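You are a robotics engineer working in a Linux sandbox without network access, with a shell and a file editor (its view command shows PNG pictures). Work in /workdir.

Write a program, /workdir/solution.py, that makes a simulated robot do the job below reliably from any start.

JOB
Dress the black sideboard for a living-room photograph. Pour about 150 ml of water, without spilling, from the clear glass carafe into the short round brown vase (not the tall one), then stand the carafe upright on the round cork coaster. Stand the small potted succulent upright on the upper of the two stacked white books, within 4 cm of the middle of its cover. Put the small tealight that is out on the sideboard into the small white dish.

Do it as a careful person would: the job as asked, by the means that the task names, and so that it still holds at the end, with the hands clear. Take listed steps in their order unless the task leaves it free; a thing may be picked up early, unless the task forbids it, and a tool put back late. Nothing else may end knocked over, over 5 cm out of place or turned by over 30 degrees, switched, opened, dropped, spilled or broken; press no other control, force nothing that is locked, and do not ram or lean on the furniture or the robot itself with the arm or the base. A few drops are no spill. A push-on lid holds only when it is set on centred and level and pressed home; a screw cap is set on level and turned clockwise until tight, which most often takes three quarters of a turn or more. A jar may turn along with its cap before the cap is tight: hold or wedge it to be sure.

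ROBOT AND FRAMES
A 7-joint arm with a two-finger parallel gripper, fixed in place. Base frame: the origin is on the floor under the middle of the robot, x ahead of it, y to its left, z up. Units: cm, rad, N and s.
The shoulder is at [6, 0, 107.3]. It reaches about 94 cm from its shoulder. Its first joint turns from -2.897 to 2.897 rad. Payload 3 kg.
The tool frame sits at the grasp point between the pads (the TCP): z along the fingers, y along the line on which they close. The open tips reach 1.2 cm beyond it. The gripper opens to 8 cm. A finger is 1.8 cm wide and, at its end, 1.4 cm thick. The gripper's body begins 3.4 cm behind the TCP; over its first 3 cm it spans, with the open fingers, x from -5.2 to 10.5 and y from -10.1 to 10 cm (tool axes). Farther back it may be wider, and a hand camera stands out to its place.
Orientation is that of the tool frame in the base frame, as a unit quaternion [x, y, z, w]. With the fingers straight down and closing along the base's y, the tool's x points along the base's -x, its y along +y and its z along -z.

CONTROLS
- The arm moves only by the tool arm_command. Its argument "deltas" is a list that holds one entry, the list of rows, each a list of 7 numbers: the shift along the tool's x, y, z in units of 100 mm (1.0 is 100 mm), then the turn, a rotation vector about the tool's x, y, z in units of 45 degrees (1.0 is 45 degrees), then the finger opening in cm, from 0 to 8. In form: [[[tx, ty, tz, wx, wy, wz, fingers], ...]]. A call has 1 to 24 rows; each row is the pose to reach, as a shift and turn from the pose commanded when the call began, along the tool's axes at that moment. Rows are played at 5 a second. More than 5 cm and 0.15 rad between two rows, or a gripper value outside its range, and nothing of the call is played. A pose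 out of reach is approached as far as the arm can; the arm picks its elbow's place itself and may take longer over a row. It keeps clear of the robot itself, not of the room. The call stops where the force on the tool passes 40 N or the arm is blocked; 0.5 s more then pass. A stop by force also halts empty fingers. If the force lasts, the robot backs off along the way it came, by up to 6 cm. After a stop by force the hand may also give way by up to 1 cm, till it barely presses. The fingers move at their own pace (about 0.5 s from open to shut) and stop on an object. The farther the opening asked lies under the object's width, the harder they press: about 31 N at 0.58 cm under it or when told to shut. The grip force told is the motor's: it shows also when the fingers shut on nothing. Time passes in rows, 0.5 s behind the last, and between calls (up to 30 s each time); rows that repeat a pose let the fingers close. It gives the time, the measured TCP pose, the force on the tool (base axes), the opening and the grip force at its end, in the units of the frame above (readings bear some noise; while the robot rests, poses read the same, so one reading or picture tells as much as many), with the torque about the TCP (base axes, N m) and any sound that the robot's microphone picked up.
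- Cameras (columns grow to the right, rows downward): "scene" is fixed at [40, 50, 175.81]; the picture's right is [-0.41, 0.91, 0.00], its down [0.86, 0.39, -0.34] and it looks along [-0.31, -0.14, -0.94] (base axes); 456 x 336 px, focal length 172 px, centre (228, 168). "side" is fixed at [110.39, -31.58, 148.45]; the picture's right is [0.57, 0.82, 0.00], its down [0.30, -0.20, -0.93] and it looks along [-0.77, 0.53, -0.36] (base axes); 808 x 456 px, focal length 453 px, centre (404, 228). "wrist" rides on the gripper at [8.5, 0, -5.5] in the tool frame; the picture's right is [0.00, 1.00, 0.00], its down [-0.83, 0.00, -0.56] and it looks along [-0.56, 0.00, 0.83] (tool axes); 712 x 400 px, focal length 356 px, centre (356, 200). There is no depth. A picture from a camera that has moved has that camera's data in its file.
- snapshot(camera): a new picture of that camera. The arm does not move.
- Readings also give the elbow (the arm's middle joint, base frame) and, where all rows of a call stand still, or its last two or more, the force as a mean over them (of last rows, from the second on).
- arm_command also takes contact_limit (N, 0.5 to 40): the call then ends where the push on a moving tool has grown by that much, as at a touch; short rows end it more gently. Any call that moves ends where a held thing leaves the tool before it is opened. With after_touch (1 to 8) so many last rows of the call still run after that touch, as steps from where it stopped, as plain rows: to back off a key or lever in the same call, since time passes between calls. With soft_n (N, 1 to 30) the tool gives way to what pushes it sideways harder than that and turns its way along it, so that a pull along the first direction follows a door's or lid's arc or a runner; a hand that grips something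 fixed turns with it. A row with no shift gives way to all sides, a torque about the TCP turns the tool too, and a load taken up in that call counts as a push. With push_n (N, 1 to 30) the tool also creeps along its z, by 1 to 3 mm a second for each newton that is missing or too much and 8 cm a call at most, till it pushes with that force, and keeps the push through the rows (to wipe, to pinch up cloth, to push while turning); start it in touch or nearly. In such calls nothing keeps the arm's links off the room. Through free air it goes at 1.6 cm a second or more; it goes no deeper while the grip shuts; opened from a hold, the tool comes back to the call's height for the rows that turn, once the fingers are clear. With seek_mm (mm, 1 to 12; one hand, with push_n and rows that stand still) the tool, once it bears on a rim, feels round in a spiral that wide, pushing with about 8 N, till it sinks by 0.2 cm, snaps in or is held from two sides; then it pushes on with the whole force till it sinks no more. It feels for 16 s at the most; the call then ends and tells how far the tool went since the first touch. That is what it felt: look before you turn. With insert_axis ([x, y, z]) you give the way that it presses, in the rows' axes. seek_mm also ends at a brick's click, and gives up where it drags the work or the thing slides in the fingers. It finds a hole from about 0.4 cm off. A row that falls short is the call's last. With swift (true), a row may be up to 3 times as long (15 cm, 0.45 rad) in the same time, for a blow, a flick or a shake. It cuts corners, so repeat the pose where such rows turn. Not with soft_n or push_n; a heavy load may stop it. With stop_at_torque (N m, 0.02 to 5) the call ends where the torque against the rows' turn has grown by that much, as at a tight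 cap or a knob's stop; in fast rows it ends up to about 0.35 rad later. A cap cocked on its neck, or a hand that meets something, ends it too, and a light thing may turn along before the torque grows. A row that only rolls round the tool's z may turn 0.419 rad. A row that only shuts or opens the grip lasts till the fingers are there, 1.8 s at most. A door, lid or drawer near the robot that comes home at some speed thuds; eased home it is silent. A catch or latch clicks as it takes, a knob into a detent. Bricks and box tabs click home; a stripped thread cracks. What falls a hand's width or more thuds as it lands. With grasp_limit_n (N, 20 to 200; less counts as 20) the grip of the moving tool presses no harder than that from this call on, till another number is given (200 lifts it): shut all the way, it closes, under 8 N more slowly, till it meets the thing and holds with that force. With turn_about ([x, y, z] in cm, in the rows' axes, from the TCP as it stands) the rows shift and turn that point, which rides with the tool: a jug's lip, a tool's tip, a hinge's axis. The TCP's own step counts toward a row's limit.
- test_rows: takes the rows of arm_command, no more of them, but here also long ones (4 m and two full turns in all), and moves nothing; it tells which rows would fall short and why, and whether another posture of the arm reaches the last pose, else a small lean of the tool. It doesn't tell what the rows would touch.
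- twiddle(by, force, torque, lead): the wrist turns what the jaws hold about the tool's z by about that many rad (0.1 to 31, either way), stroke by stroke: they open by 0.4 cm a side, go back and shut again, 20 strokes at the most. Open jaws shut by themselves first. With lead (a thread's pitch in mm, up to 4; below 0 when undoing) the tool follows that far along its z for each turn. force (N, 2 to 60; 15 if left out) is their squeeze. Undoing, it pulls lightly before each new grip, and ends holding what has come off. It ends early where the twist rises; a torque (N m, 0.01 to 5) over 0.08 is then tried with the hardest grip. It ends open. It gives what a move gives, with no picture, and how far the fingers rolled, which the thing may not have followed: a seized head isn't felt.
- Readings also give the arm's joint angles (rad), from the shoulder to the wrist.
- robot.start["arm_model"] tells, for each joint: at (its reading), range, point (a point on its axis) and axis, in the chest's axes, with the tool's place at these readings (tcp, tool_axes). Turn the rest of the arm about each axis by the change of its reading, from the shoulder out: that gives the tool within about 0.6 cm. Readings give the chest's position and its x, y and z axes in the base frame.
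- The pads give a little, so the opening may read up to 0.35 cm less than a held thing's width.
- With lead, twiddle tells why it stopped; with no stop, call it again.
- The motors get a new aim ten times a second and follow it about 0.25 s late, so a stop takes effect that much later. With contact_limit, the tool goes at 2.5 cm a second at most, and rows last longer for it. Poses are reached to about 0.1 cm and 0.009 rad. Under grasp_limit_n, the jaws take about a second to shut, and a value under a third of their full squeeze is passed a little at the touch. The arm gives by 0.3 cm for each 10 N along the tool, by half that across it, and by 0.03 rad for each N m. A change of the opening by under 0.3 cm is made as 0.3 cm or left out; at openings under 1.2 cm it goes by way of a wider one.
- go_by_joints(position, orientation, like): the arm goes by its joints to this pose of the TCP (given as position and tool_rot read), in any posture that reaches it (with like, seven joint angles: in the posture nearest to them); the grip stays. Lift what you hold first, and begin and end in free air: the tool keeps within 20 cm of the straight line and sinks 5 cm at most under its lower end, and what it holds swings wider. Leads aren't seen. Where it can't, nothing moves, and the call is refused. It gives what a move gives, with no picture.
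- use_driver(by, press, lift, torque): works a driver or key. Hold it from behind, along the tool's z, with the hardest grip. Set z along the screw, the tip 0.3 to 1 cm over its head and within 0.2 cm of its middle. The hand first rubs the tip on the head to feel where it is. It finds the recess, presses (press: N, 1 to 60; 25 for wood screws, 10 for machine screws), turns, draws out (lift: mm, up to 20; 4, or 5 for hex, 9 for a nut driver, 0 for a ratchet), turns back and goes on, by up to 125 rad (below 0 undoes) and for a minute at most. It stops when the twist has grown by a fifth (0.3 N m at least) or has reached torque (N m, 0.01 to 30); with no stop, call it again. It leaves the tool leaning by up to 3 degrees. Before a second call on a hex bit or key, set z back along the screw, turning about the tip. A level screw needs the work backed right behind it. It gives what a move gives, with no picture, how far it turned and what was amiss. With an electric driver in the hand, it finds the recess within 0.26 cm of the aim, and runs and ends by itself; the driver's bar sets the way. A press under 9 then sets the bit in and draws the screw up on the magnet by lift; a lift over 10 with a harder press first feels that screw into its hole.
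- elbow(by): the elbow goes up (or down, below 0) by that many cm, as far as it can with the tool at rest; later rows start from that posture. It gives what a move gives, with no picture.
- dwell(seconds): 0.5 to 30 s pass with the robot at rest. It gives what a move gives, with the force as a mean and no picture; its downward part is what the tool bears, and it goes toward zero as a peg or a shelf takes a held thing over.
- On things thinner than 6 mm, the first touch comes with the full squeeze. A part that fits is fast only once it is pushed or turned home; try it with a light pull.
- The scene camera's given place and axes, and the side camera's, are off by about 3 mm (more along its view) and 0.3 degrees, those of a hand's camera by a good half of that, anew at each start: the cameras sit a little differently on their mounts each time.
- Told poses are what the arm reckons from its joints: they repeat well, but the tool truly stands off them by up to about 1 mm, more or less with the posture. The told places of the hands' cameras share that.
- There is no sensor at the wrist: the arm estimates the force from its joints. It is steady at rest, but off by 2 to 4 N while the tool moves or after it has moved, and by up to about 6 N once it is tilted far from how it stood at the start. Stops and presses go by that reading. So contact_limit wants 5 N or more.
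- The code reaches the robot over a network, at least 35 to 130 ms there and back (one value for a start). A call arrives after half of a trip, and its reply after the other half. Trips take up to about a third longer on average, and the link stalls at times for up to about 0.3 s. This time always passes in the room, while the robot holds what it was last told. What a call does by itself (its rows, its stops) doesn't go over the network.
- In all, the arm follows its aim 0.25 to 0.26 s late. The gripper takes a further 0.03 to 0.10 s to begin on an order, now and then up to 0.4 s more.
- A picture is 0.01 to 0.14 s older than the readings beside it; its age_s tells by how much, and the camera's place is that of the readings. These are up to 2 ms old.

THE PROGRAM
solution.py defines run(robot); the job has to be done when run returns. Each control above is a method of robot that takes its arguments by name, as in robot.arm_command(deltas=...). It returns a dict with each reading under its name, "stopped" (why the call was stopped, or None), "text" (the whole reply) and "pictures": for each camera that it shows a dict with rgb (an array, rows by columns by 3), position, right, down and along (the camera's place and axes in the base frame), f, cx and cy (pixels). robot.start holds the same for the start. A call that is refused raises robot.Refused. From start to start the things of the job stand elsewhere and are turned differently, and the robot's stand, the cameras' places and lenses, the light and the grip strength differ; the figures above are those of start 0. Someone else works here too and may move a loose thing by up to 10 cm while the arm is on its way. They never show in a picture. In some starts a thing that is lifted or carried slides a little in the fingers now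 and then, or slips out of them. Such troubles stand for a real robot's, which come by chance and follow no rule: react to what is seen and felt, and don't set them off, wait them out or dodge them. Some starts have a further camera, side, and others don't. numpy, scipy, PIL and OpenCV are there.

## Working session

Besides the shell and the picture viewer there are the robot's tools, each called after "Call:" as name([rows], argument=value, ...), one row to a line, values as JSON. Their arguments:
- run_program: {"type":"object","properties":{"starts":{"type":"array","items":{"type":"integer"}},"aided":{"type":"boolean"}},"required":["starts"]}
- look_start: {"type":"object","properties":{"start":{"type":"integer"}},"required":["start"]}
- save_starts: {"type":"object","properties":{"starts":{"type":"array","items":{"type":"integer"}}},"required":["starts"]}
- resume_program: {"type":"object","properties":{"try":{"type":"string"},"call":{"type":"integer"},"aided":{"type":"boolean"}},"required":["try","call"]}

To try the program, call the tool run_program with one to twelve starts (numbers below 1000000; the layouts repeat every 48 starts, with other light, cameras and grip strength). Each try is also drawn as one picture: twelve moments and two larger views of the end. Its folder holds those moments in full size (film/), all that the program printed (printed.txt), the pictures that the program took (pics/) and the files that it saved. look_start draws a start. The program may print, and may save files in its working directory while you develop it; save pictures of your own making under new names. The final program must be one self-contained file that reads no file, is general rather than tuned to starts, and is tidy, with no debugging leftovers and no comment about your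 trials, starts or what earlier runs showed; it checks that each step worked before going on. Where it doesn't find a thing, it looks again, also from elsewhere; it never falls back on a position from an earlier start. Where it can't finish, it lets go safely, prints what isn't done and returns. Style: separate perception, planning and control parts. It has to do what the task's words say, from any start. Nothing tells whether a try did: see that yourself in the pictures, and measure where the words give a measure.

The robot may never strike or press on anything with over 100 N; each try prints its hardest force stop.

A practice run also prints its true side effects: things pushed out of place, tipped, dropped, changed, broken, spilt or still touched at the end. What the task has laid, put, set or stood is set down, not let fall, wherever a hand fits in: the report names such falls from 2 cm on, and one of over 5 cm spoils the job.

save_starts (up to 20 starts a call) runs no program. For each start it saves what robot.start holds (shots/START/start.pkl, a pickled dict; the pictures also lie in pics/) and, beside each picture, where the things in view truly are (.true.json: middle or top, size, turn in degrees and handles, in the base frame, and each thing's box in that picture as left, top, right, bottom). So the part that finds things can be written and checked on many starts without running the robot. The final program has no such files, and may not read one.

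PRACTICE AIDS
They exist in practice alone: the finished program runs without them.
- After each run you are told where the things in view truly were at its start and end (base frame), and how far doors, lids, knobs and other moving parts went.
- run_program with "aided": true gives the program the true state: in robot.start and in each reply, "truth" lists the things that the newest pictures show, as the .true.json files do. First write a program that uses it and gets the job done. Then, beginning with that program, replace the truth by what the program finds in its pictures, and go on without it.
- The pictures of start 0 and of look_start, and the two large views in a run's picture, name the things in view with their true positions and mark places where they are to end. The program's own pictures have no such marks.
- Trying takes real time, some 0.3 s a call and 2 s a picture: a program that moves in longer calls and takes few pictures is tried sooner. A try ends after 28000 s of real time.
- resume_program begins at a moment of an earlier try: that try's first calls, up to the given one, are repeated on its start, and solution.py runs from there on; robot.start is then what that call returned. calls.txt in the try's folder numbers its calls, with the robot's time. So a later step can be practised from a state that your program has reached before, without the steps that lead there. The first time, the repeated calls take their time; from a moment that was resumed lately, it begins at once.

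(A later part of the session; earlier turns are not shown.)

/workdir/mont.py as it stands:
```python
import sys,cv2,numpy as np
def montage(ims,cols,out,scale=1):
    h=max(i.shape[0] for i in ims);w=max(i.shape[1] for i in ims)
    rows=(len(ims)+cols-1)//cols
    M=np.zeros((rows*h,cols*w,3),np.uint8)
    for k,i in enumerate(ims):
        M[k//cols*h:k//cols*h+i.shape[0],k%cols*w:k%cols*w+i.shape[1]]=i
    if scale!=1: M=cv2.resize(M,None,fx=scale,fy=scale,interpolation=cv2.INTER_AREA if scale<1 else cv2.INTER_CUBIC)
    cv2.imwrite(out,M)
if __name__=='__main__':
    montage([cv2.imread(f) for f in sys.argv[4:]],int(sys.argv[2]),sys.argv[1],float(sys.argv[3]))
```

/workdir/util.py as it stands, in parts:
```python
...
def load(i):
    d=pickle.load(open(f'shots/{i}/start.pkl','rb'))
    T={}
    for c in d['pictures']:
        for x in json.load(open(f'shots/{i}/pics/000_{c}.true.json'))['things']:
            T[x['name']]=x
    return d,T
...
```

```bash
cd /workdir && export OMP_NUM_THREADS=1 OPENBLAS_NUM_THREADS=1 && cat lv2.py && python3 lv2.py t132:39.8,15.3,50.5,34.3 t133:50.0,12.3,70.3,3.0 t134:36.9,37.2,50.3,51.4 t135:35.1,34.1,47.6,57.3 t136:43.8,6.1,65.6,6.1 t137:53.3,29.4,68.5,40.6 t138:47.0,21.3,51.5,37.9 t139:42.8,26.7,54.8,48.0 t140:31.4,40.3,42.0,57.5 t141:52.5,29.7,66.7,43.9 t142:35.8,34.8,50.8,58.0 t143:33.0,34.4,43.4,52.9
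```

```text
# water band height before/after, all usable wrist views.  usage: lv2.py t100 | t36:x0,y0,x1,y1
from rl import *
from scipy.ndimage import gaussian_filter1d as G
ZS=np.arange(-1.5,7.5,.02)
def strip(v,foot,half=45):
    a=bearing(v.eye-foot)+np.radians(np.arange(-half,half,1.))
    q=v.project(foot+5.25*heading(a)+ZS[:,None,None]*UP)[0]
    t=unit(np.gradient(q,axis=1)); q32=np.float32(q)
    return cv2.remap(np.float32(v.rgb),q32[...,0],q32[...,1],cv2.INTER_CUBIC), v.edge_strength(q,t[...,::-1]*[1,-1],.4).mean(1)
def peak(p,lo,hi):
    k=np.where((ZS>lo)&(ZS<hi),p,-9).argmax(); w=np.maximum(p-.6*p[k],0)*(abs(ZS-ZS[k])<.35); return (w@ZS/(w.sum()+1e-9)),p[k]
def measure(d,p0,p1,show=False):
    sh=wrist_camera_shift(pic(d+'/pics/000_wrist.png')); out=[[],[]]; ims=[]
    for f in sorted(glob.glob(d+'/pics/*_wrist.png')):
        v=View(pic(f),sh,8.)
        for k,foot in enumerate((np.r_[p0,TOP],np.r_[p1,TOP+.6])):
            el=np.degrees(np.arcsin(unit(v.eye-foot-3*UP)[2])); dist=np.linalg.norm(v.eye-foot)
            if el>61 or dist>80 or v.lookup(foot+np.vstack([ring(5.4,5),ring(5.4,0)]))[2].mean()<.9: continue
            F=Finder('carafe',[v],[]); t=F.refine(Thing('carafe',foot),.6,.15)
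            if t.quality<.45: continue
            side=np.cross(UP,unit((v.eye-foot)*[1,1,0])); im,e=strip(v,foot+side*((t.foot-foot)@side))
            blue=im[...,2]-(0.55*im[...,0] if k else 0)
            g=np.median(np.gradient(G(blue,3,axis=0),axis=0),1)
            (zb,gb),(zt,gt)=peak(g,-.6,1.6),peak(e,2.0,6.3)
            z2,g2=peak(g,zb+.5,zb+.95)
            if k and g2>.4*gb and z2>zb+.4: zb,gb=z2,g2
            if gt>.25: out[k].append((zt-zb,zt,(np.cos(np.radians(el))/dist)**2))
            if show: print(' ',f[-13:],k,f'el{el:.0f} d{dist:.0f} q{t.quality:.2f} top {zt:.2f} ({gt:.2f}) bottom {zb:.2f} ({gb:.2f}) band {zt-zb:.2f}')
    res=[]
    for o in out:
        o=np.array(o)
        if not len(o): res.append((np.nan,np.nan,0)); continue
        s=o[np.argsort(o[:,0])]; med=s[np.searchsorted(np.cumsum(s[:,2]),s[:,2].sum()*.25),0]; o=o[abs(o[:,0]-med)<.25]
        res.append((np.average(o[:,0],weights=o[:,2]),np.average(o[:,1],weights=o[:,2]),len(o)))
    (b0,t0,n0),(b1,t1,n1)=res
    print(d[5:],f'band {b0:.2f} ({n0}) -> {b1:.2f} ({n1}) drop {b0-b1:.2f} = {86.6*(b0-b1):.0f} ml | top drop {t0-t1:.2f} = {86.6*(t0-t1):.0f} ml',flush=True)
if __name__=='__main__':
  for a in sys.argv[1:]:
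    if ':' in a:
        d,p=a.split(':'); d=sorted(glob.glob(f'runs/*{d}'))[-1]; p=np.array(eval(p),float); p0,p1=p[:2],p[2:]
    else:
        r=Run(a); d=r.d; held=[n for n,e in enumerate(r.L,1) if e['grip'] and e['grip'][0]=='carafe']
        p0,p1=r.true(held[0]-1,'carafe')[:2],r.true(len(r.L),'carafe')[:2]
    measure(d,p0,p1,bool(os.environ.get('V')))
025_start132 band nan (0) -> 2.05 (8) drop nan = nan ml | top drop nan = nan ml
025_start133 band 4.69 (4) -> 2.70 (10) drop 1.99 = 172 ml | top drop 1.83 = 159 ml
025_start134 band 3.54 (4) -> 1.84 (5) drop 1.71 = 148 ml | top drop 1.44 = 125 ml
025_start135 band 4.66 (3) -> 2.76 (4) drop 1.90 = 165 ml | top drop 1.35 = 117 ml
025_start136 band 3.95 (3) -> 2.15 (8) drop 1.80 = 156 ml | top drop 1.54 = 134 ml
025_start137 band 3.45 (6) -> 1.79 (9) drop 1.66 = 144 ml | top drop 1.83 = 158 ml
025_start138 band 3.87 (3) -> 2.10 (9) drop 1.77 = 153 ml | top drop 2.12 = 184 ml
025_start139 band 4.52 (5) -> 2.80 (7) drop 1.72 = 149 ml | top drop 1.53 = 133 ml
025_start140 band 3.52 (4) -> 1.79 (5) drop 1.73 = 150 ml | top drop 1.52 = 131 ml
025_start141 band 3.58 (5) -> 1.83 (5) drop 1.75 = 152 ml | top drop 1.51 = 131 ml
025_start142 band 3.56 (5) -> 1.70 (6) drop 1.86 = 161 ml | top drop 1.68 = 146 ml
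025_start143 band 1.79 (2) -> 2.06 (8) drop -0.28 = -24 ml | top drop 0.01 = 1 ml
```

View /workdir/runs/025_start138/film.png

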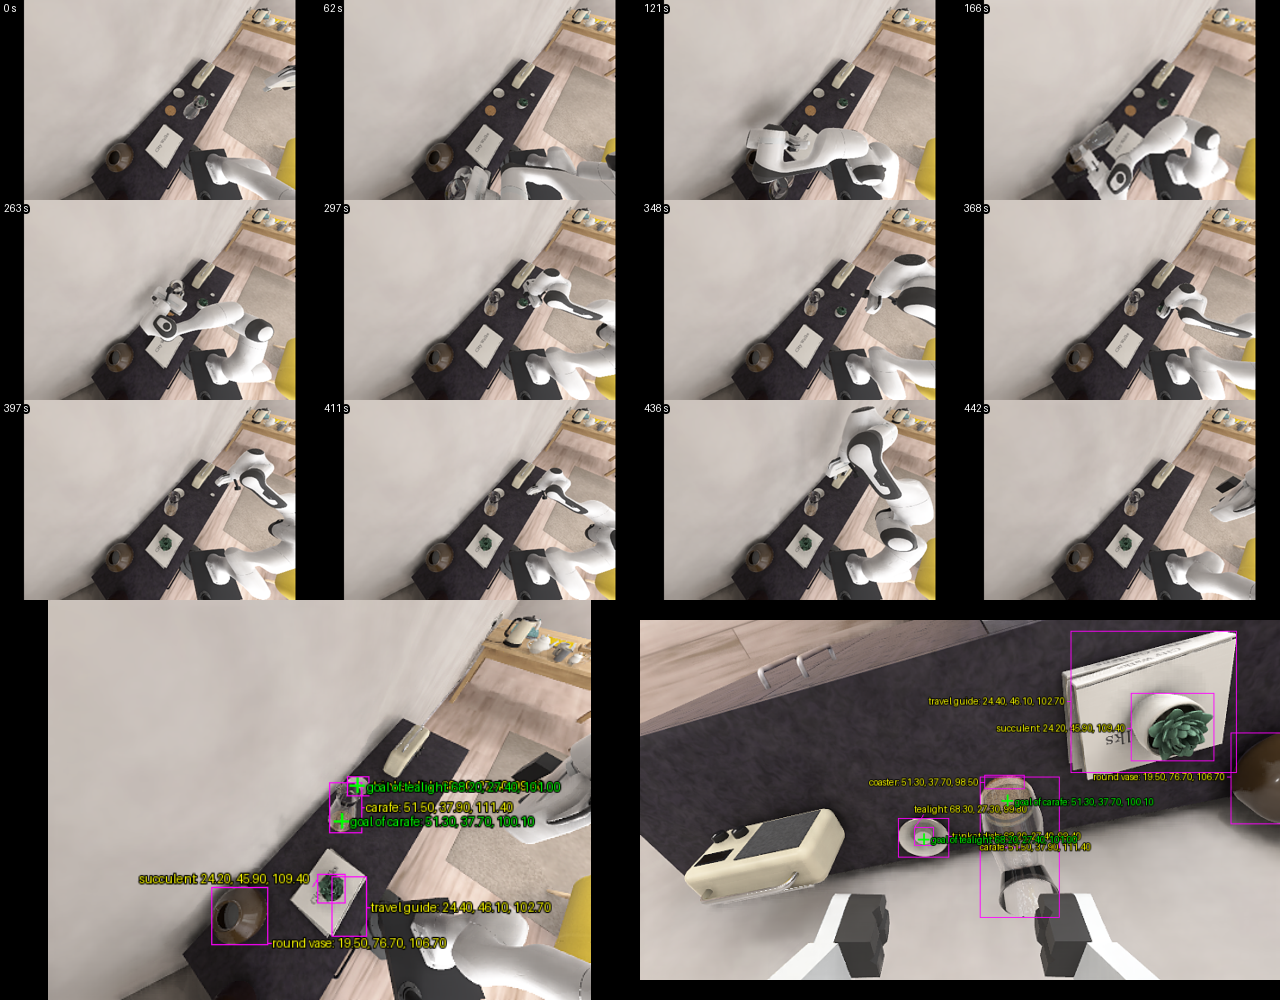

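```bash
cd /workdir && export OMP_NUM_THREADS=1 OPENBLAS_NUM_THREADS=1 && V=1 python3 lv2.py t143:33.0,34.4,43.4,52.9 t132:39.8,15.3,50.5,34.3; ls runs/025_start143/pics | head -60 | tr '\n' ' '; echo; head -c 1500 runs/025_start138/calls.txt; grep -n -i -E "stop|short|block" runs/025_start138/calls.txt | head -20; cat rl.py
```

```text
  010_wrist.png 0 el60 d63 q0.58 top 4.29 (0.45) bottom 0.40 (2.16) band 3.90
  042_wrist.png 0 el50 d39 q0.67 top 4.52 (0.27) bottom 0.70 (3.58) band 3.81
  045_wrist.png 0 el50 d39 q0.66 top 4.53 (0.27) bottom 0.73 (3.21) band 3.79
  077_wrist.png 0 el57 d54 q0.60 top 2.54 (0.43) bottom 1.78 (0.16) band 0.76
  097_wrist.png 0 el49 d40 q0.49 top 2.69 (0.49) bottom 0.93 (0.09) band 1.75
  100_wrist.png 0 el49 d40 q0.48 top 2.69 (0.47) bottom 0.87 (0.08) band 1.82
  244_wrist.png 1 el49 d36 q0.52 top 2.50 (0.56) bottom 0.38 (2.01) band 2.12
  287_wrist.png 1 el40 d60 q0.60 top 2.90 (0.44) bottom 0.90 (1.09) band 2.00
  320_wrist.png 1 el59 d45 q0.64 top 2.52 (0.44) bottom 0.51 (0.77) band 2.01
  323_wrist.png 1 el44 d36 q0.60 top 2.74 (0.45) bottom 0.66 (1.98) band 2.08
  325_wrist.png 1 el44 d36 q0.59 top 2.76 (0.44) bottom 0.67 (1.76) band 2.09
  327_wrist.png 1 el53 d42 q0.60 top 2.67 (0.45) bottom 0.65 (1.11) band 2.02
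  330_wrist.png 1 el50 d70 q0.60 top 2.60 (0.46) bottom 0.61 (0.78) band 1.98
  332_wrist.png 1 el50 d70 q0.61 top 2.71 (0.48) bottom 0.72 (0.82) band 2.00
025_start143 band 1.79 (2) -> 2.06 (8) drop -0.28 = -24 ml | top drop 0.01 = 1 ml
  016_wrist.png 0 el50 d40 q0.61 top 4.26 (0.25) bottom 0.35 (3.33) band 3.91
  019_wrist.png 0 el50 d40 q0.60 top 4.24 (0.24) bottom 0.34 (3.45) band 3.90
  177_wrist.png 1 el50 d48 q0.62 top 2.51 (0.49) bottom 0.39 (1.57) band 2.12
  180_wrist.png 1 el54 d61 q0.64 top 2.45 (0.48) bottom 0.50 (0.69) band 1.95
  182_wrist.png 1 el54 d61 q0.64 top 2.40 (0.49) bottom 0.44 (0.68) band 1.96
  217_wrist.png 1 el43 d51 q0.57 top 2.97 (0.54) bottom 0.88 (2.17) band 2.10
  219_wrist.png 1 el43 d51 q0.57 top 2.94 (0.56) bottom 0.83 (2.31) band 2.11
  262_wrist.png 1 el59 d55 q0.66 top 2.69 (0.46) bottom 0.75 (0.56) band 1.93
  265_wrist.png 1 el56 d66 q0.65 top 2.79 (0.52) bottom 0.77 (0.94) band 2.02
  267_wrist.png 1 el56 d66 q0.65 top 2.81 (0.53) bottom 0.77 (1.07) band 2.04
025_start132 band nan (0) -> 2.05 (8) drop nan = nan ml | top drop nan = nan ml
000_scene.json 000_scene.png 000_side.json 000_side.png 000_wrist.json 000_wrist.png 001_scene.json 001_scene.png 003_wrist.json 003_wrist.png 005_wrist.json 005_wrist.png 008_wrist.json 008_wrist.png 010_wrist.json 010_wrist.png 013_wrist.json 013_wrist.png 014_scene.json 014_scene.png 016_wrist.json 016_wrist.png 017_scene.json 017_scene.png 019_wrist.json 019_wrist.png 020_scene.json 020_scene.png 022_wrist.json 022_wrist.png 023_scene.json 023_scene.png 024_wrist.json 024_wrist.png 027_wrist.json 027_wrist.png 028_scene.json 028_scene.png 030_wrist.json 030_wrist.png 031_scene.json 031_scene.png 033_wrist.json 033_wrist.png 034_scene.json 034_scene.png 036_wrist.json 036_wrist.png 037_scene.json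 037_scene.png 039_wrist.json 039_wrist.png 040_scene.json 040_scene.png 042_wrist.json 042_wrist.png 043_scene.json 043_scene.png 045_wrist.json 045_wrist.png 
1 0.2 s snapshot
2 2.0 s go_by_joints
3 2.1 s snapshot
4 4.0 s go_by_joints
5 4.1 s snapshot
6 6.0 s go_by_joints
7 6.1 s snapshot
8 8.2 s go_by_joints
9 8.2 s snapshot
10 22.0 s go_by_joints
11 22.0 s snapshot
12 22.1 s snapshot
13 22.5 s snapshot
14 27.9 s go_by_joints
15 27.9 s snapshot
16 28.0 s snapshot
17 30.8 s go_by_joints
18 30.8 s snapshot
19 30.9 s snapshot
20 33.6 s go_by_joints
21 33.6 s snapshot
22 33.7 s snapshot
23 35.6 s arm_command
24 35.6 s snapshot
25 35.7 s snapshot
26 38.4 s arm_command
27 38.4 s snapshot
28 38.5 s snapshot
29 41.6 s arm_command
30 41.7 s snapshot
31 44.8 s arm_command
32 46.3 s arm_command
33 50.8 s arm_command
34 50.8 s snapshot
35 51.1 s snapshot
36 56.9 s arm_command
37 56.9 s snapshot
38 59.4 s arm_command
39 59.4 s snapshot
40 59.8 s snapshot
41 61.0 s arm_command
42 61.1 s snapshot
43 61.5 s snapshot
44 64.3 s arm_command
45 67.2 s arm_command
46 68.2 s dwell
47 69.8 s arm_command
48 69.8 s snapshot
49 71.7 s arm_command
50 71.7 s snapshot
51 74.6 s arm_command
52 76.7 s arm_command
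53 77.2 s snapshot
54 77.2 s snapshot
55 80.9 s go_by_joints
56 81.0 s snapshot
57 81.0 s snapshot
58 84.7 s go_by_joints
59 84.7 s snapshot
60 84.8 s snapshot
61 87.8 s go_by_joints
62 87.8 s snapshot
63 87.9 s snapshot
64 90.5 s go_by_joints
65 90.6 s snapshot
66 90.7 s snapshot
67 93.3 s go_by_joints
68 93.3 s snapshot
69 93.4 s snapshot
70 96.1 s go_by_joints
71 96.1 s snapshot
72 96.2 s snapshot
73 97.3 s snapshot
74 102.9 s go_by_joints
75 103.0 import sys,time
from util import *
exec(''.join(open(f).read() for f in sorted(glob.glob('src/*.py'))))
np.set_printoptions(precision=2,suppress=True,linewidth=220)
N={'books':'travel guide','vase':'round vase','dish':'trinket dish'}
class Run:
    def __init__(s,d):
        s.d=d if '/' in d else sorted(glob.glob(f'runs/*{d}'))[-1]; s.L=pickle.load(open(s.d+'/log.pkl','rb'))
        s.files=[f for f in sorted(glob.glob(s.d+'/pics/*.png')) if '/000_' not in f]
        s.start=int(s.d.split('start')[1]); s.name=s.d[5:]
        s.kin=Kinematics(load(s.start%48 if s.start%48<36 else 0)[0])
        s.w0=pic(s.d+'/pics/000_wrist.png'); s.shift=wrist_camera_shift(s.w0)
    def pic(s,n): return pic(s.files[n-1])
    def scene(s,n):
        e=s.L[n-1];a=Arm.__new__(Arm);a.kinematics=s.kin;a.pose,a.joints,a.width=e['pose'],e['q'],e['w'];a.grip=e['grip'] and Grip(*e['grip'])
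        class R:
            def snapshot(_,camera): return {'pictures':{camera:s.pic(n)}}
        a.robot=R();sc=Scene.__new__(Scene);sc.arm=a;sc.camera_shift=s.shift;sc.shifts={'wrist':s.shift,'scene':np.zeros(3),'side':np.zeros(3),**e.get('shifts',{})}
        sc.board=e['board'] and Board(*e['board']);sc.things={k:Thing(k,*v) for k,v in e['things'].items()}
        return sc
    def view(s,n,**k): return s.scene(n).view(s.L[n-1]['cam'],**k)
    def true(s,n,name):
        t=s.L[n-1]['truth'].get(N.get(name,name)); return t and np.array(t['centre'])
def draw(v,things=(),scale=1,mask=True):
    im=np.ascontiguousarray(v.rgb[...,::-1]).copy()
    if mask: im[v.free==0]=(im[v.free==0]*0.75+[50,0,0]).astype(np.uint8)
    im=cv2.resize(im,None,fx=scale,fy=scale,interpolation=cv2.INTER_CUBIC)
    for t in things:
        if v.lookup(np.vstack(t.loops))[2].any():
            for u in v.project(v.outline(t)[0])[0]:
                if abs(u).max()<5000: cv2.circle(im,np.int32((u+.5)*scale).tolist(),1,(0,0,255),-1)
    return im
if __name__=='__main__':
    ims=[]
    for a in sys.argv[3:]:
        if not a.isdigit(): r=Run(a);continue
        n=int(a);v=r.view(n);im=draw(v,r.scene(n).standing if os.environ.get('O') else (),1 if v.on_wrist or v.f>300 else 400/336,bool(os.environ.get('O')))
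        cv2.putText(im,f'{r.start}:{n}',(5,25),0,.8,(0,255,0),2);ims.append(im)
    montage(ims,int(sys.argv[1]),'v/a.jpg',float(sys.argv[2]))
```

```bash
cd /workdir && export OMP_NUM_THREADS=1 OPENBLAS_NUM_THREADS=1 && python3 - <<'E'
from util import *
d='runs/025_start143/pics/'
fs=[f for f in sorted(glob.glob(d+'*_wrist.png')) if 42<=int(f[-13:-10])<=112]
print([f[-13:-10] for f in fs])
ims=[]
for n in (42,52,55,58,61,77,97,100,244):
    f=min(sorted(glob.glob(d+'*_wrist.png')),key=lambda f:abs(int(f[-13:-10])-n)); im=cv2.imread(f); cv2.putText(im,f[-13:-10],(5,25),0,.8,(0,255,0),2); ims.append(im)
montage(ims,3,'v/a.jpg',0.7)
E
sed -n 75,135p runs/025_start138/calls.txt | tr '\n' ';'; ls runs/025_start138; python3 - <<'E'
import json,glob
print(json.load(open('/workdir/runs/025_start138/pics/000_wrist.json')))
E
```

```text
['042', '045', '048', '051', '056', '059', '062', '069', '074', '077', '080', '082', '085', '088', '091', '094', '097', '100', '103', '106', '111']
75 103.0 s snapshot;76 103.0 s snapshot;77 103.5 s snapshot;78 106.0 s go_by_joints;79 106.0 s snapshot;80 106.1 s snapshot;81 109.0 s go_by_joints;82 109.1 s snapshot;83 109.1 s snapshot;84 109.8 s snapshot;85 112.6 s go_by_joints;86 112.7 s snapshot;87 112.8 s snapshot;88 113.4 s snapshot;89 118.1 s go_by_joints;90 118.2 s snapshot;91 118.2 s snapshot;92 120.5 s go_by_joints;93 120.5 s snapshot;94 120.6 s snapshot;95 122.8 s go_by_joints;96 122.8 s snapshot;97 122.9 s snapshot;98 125.4 s go_by_joints;99 125.5 s snapshot;100 125.5 s snapshot;101 128.2 s go_by_joints;102 128.2 s snapshot;103 128.3 s snapshot;104 130.7 s go_by_joints;105 130.8 s snapshot;106 130.8 s snapshot;107 133.1 s go_by_joints;108 133.1 s snapshot;109 133.2 s snapshot;110 135.2 s arm_command;111 135.2 s snapshot;112 135.3 s snapshot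;113 138.4 s arm_command;114 138.4 s snapshot;115 138.5 s snapshot;116 141.9 s arm_command;117 142.0 s snapshot;118 145.1 s arm_command;119 147.0 s arm_command;120 150.0 s arm_command;121 150.1 s snapshot;122 150.4 s snapshot;123 152.4 s arm_command;124 152.5 s snapshot;125 152.8 s snapshot;126 157.1 s arm_command;127 157.1 s snapshot;128 157.4 s snapshot;129 161.6 s arm_command;130 161.7 s snapshot;131 163.1 s arm_command;132 164.2 s dwell;133 164.2 s snapshot;134 165.4 s dwell;135 166.4 s dwell;calls.txt
film
film.png
pics
printed.txt
solution.py
{'position': [32.3, -4.16, 148.08], 'right': [0.0, 1.0, -0.0017], 'down': [0.8268, 0.0008, 0.5626], 'along': [0.5626, -0.0014, -0.8268], 'f': 356.3, 'cx': 356.0, 'cy': 200.0, 'age_s': 0.032}
```

View /workdir/v/a.jpg

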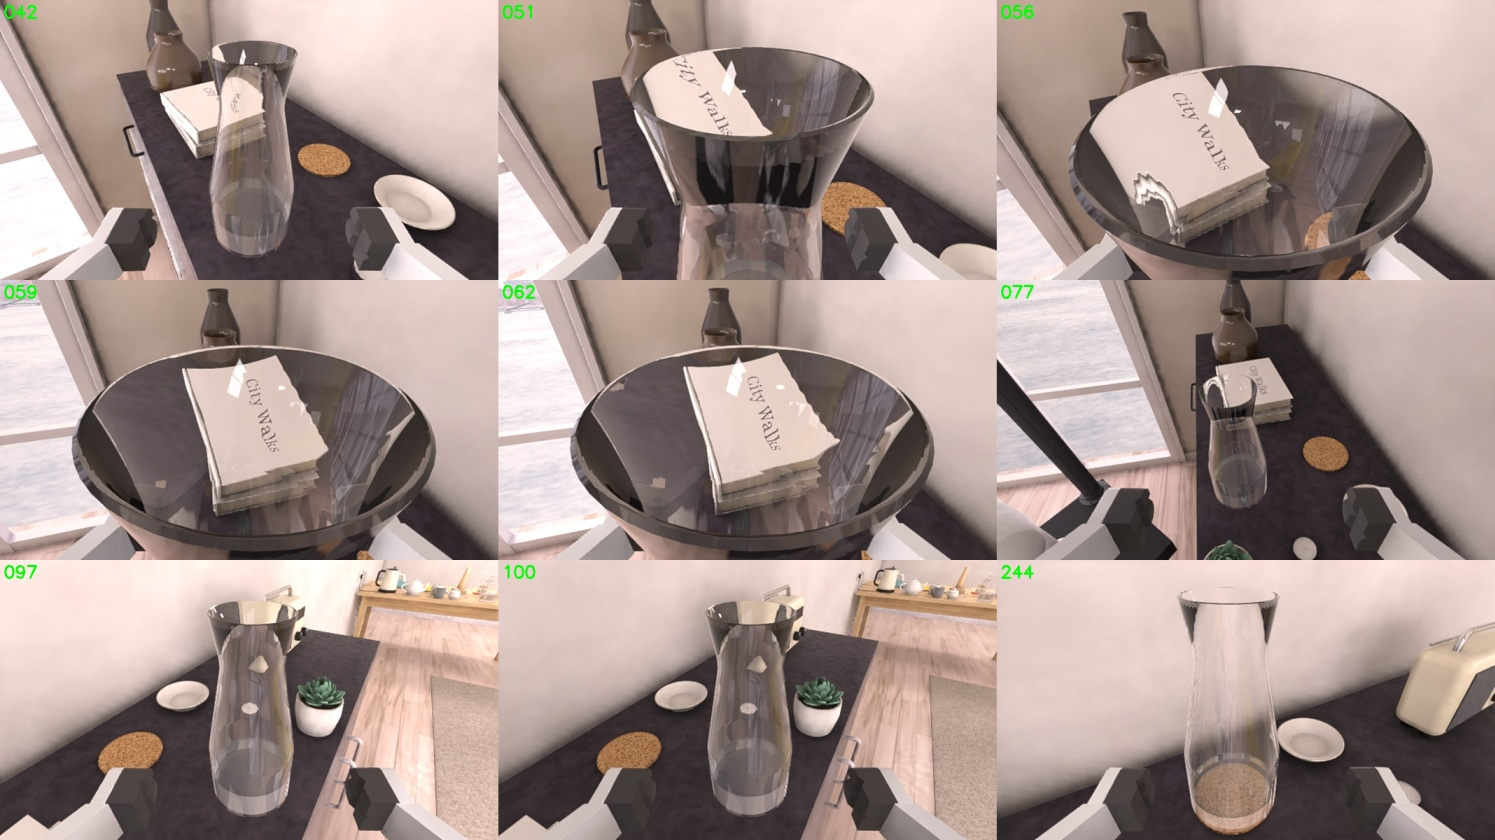

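```bash
cd /workdir && export OMP_NUM_THREADS=1 OPENBLAS_NUM_THREADS=1 && sed -n 129,262p runs/025_start138/calls.txt | awk '{printf "%s:%s:%s ", $1,$2,substr($4,1,3)}'; echo; python3 - <<'E'
from util import *
d='runs/025_start138/pics/'
fs=sorted(glob.glob(d+'*_wrist.png'))
for f in fs:
    n=int(f[-13:-10])
    if 125<=n<=262:
        p=json.load(open(f[:-3]+'json')); print(n,p['position'],p['right'],p['along'])
E
```

```text
129:161.6:arm 130:161.7:sna 131:163.1:arm 132:164.2:dwe 133:164.2:sna 134:165.4:dwe 135:166.4:dwe 136:167.2:arm 137:168.2:dwe 138:168.3:sna 139:169.4:dwe 140:170.5:dwe 141:171.2:arm 142:172.3:dwe 143:172.4:sna 144:173.5:dwe 145:174.5:dwe 146:175.3:arm 147:176.4:dwe 148:176.4:sna 149:177.5:dwe 150:178.6:dwe 151:179.5:arm 152:180.6:dwe 153:180.6:sna 154:181.8:dwe 155:182.8:dwe 156:183.6:arm 157:184.7:dwe 158:184.7:sna 159:185.8:dwe 160:186.9:dwe 161:187.7:arm 162:188.7:dwe 163:188.8:sna 164:189.9:dwe 165:190.9:dwe 166:191.9:arm 167:192.9:dwe 168:193.0:sna 169:194.1:dwe 170:195.2:dwe 171:196.2:dwe 172:197.0:arm 173:198.1:dwe 174:198.1:sna 175:199.2:dwe 176:200.3:dwe 177:201.0:arm 178:202.1:dwe 179:202.2:sna 180:203.3:dwe 181:204.3:dwe 182:205.1:arm 183:206.2:dwe 184:206.2:sna 185:207.3:dwe 186:208.4:dwe 187:209.4:dwe 188:210.2:arm 189:211.2:dwe 190:211.3:sna 191:212.4:dwe 192:213.5:dwe 193:214.5:dwe 194:215.6:dwe 195:216.6:dwe 196:217.7:dwe 197:218.7:dwe 198:219.8:dwe 199:220.8:dwe 200:221.6:arm 201:222.6:dwe 202:222.7:sna 203:223.8:dwe 204:224.9:dwe 205:225.9:dwe 206:227.0:dwe 207:228.0:dwe 208:229.1:dwe 209:230.1:dwe 210:231.2:dwe 211:232.2:dwe 212:233.0:arm 213:234.1:dwe 214:234.1:sna 215:235.3:dwe 216:236.3:dwe 217:237.4:dwe 218:238.4:dwe 219:239.5:dwe 220:240.5:dwe 221:241.6:dwe 222:242.6:dwe 223:243.7:dwe 224:244.4:arm 225:245.5:dwe 226:245.5:sna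 227:246.6:dwe 228:248.6:arm 229:250.2:dwe 230:255.3:arm 231:256.3:arm 232:256.3:sna 233:256.6:sna 234:262.3:arm 235:262.3:sna 236:262.7:sna 237:265.4:arm 238:265.7:sna 239:266.1:sna 240:266.5:sna 241:268.9:arm 242:271.6:arm 243:272.7:dwe 244:274.3:arm 245:274.3:sna 246:277.2:arm 247:279.1:arm 248:281.9:go_ 249:281.9:sna 250:281.9:sna 251:282.8:sna 252:286.6:go_ 253:286.7:sna 254:286.7:sna 255:289.1:go_ 256:289.2:sna 257:289.3:sna 258:291.3:go_ 259:291.4:sna 260:291.4:sna 261:293.5:arm 262:293.5:sna 
127 [-0.17, 55.89, 126.64] [0.5015, -0.8651, -0.002] [0.7156, 0.4161, -0.5611]
132 [2.27, 57.33, 131.59] [0.5017, -0.865, 0.0032] [0.7146, 0.4124, -0.5651]
135 [1.97, 57.17, 137.38] [0.5836, -0.812, -0.0021] [0.6673, 0.4811, -0.5686]
138 [0.38, 61.58, 130.91] [0.3221, -0.4272, 0.8448] [0.9457, 0.1048, -0.3077]
141 [13.42, 72.17, 126.46] [0.1829, -0.251, 0.9505] [0.9814, 0.1042, -0.1613]
144 [13.41, 72.16, 124.32] [0.1897, -0.258, 0.9474] [0.9797, 0.1146, -0.165]
150 [13.4, 72.27, 124.19] [0.1733, -0.2392, 0.9554] [0.9823, 0.1114, -0.1503]
155 [13.34, 72.6, 124.04] [0.1602, -0.2147, 0.9635] [0.985, 0.0981, -0.1419]
161 [13.38, 72.64, 123.82] [0.1452, -0.196, 0.9698] [0.9866, 0.1021, -0.1271]
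166 [13.34, 72.72, 123.59] [0.1227, -0.172, 0.9774] [0.9893, 0.0992, -0.1068]
172 [13.31, 72.88, 123.51] [0.1149, -0.1547, 0.9813] [0.9901, 0.0976, -0.1006]
177 [13.23, 73.02, 123.15] [0.0951, -0.1258, 0.9875] [0.992, 0.0946, -0.0834]
182 [13.31, 73.23, 122.96] [0.0731, -0.1032, 0.992] [0.9936, 0.093, -0.0636]
189 [13.22, 73.24, 122.9] [0.0652, -0.0801, 0.9947] [0.9942, 0.0909, -0.0579]
194 [13.13, 73.33, 122.54] [0.0438, -0.0649, 0.997] [0.9952, 0.0906, -0.0378]
200 [13.06, 73.5, 122.42] [0.0313, -0.0418, 0.9986] [0.9956, 0.0892, -0.0275]
206 [13.07, 73.57, 122.19] [0.0117, -0.0137, 0.9998] [0.9959, 0.0897, -0.0104]
219 [12.9, 73.71, 121.96] [-0.0032, 0.0031, 1.0] [0.996, 0.0896, 0.0029]
232 [12.91, 73.73, 121.71] [-0.0181, 0.0291, 0.9994] [0.9959, 0.0894, 0.0154]
245 [12.83, 73.82, 121.48] [-0.0408, 0.0546, 0.9977] [0.9953, 0.09, 0.0357]
252 [1.62, 56.91, 138.21] [0.5876, -0.8089, 0.0179] [0.7001, 0.4971, -0.5126]
255 [47.1, 42.19, 138.38] [-0.6866, -0.7255, 0.0461] [0.6057, -0.606, -0.5156]
258 [47.07, 41.93, 130.95] [-0.6963, -0.7176, 0.0108] [0.6001, -0.5903, -0.5399]
260 [47.07, 41.92, 130.97] [-0.6963, -0.7176, 0.0107] [0.6002, -0.5904, -0.5397]
```

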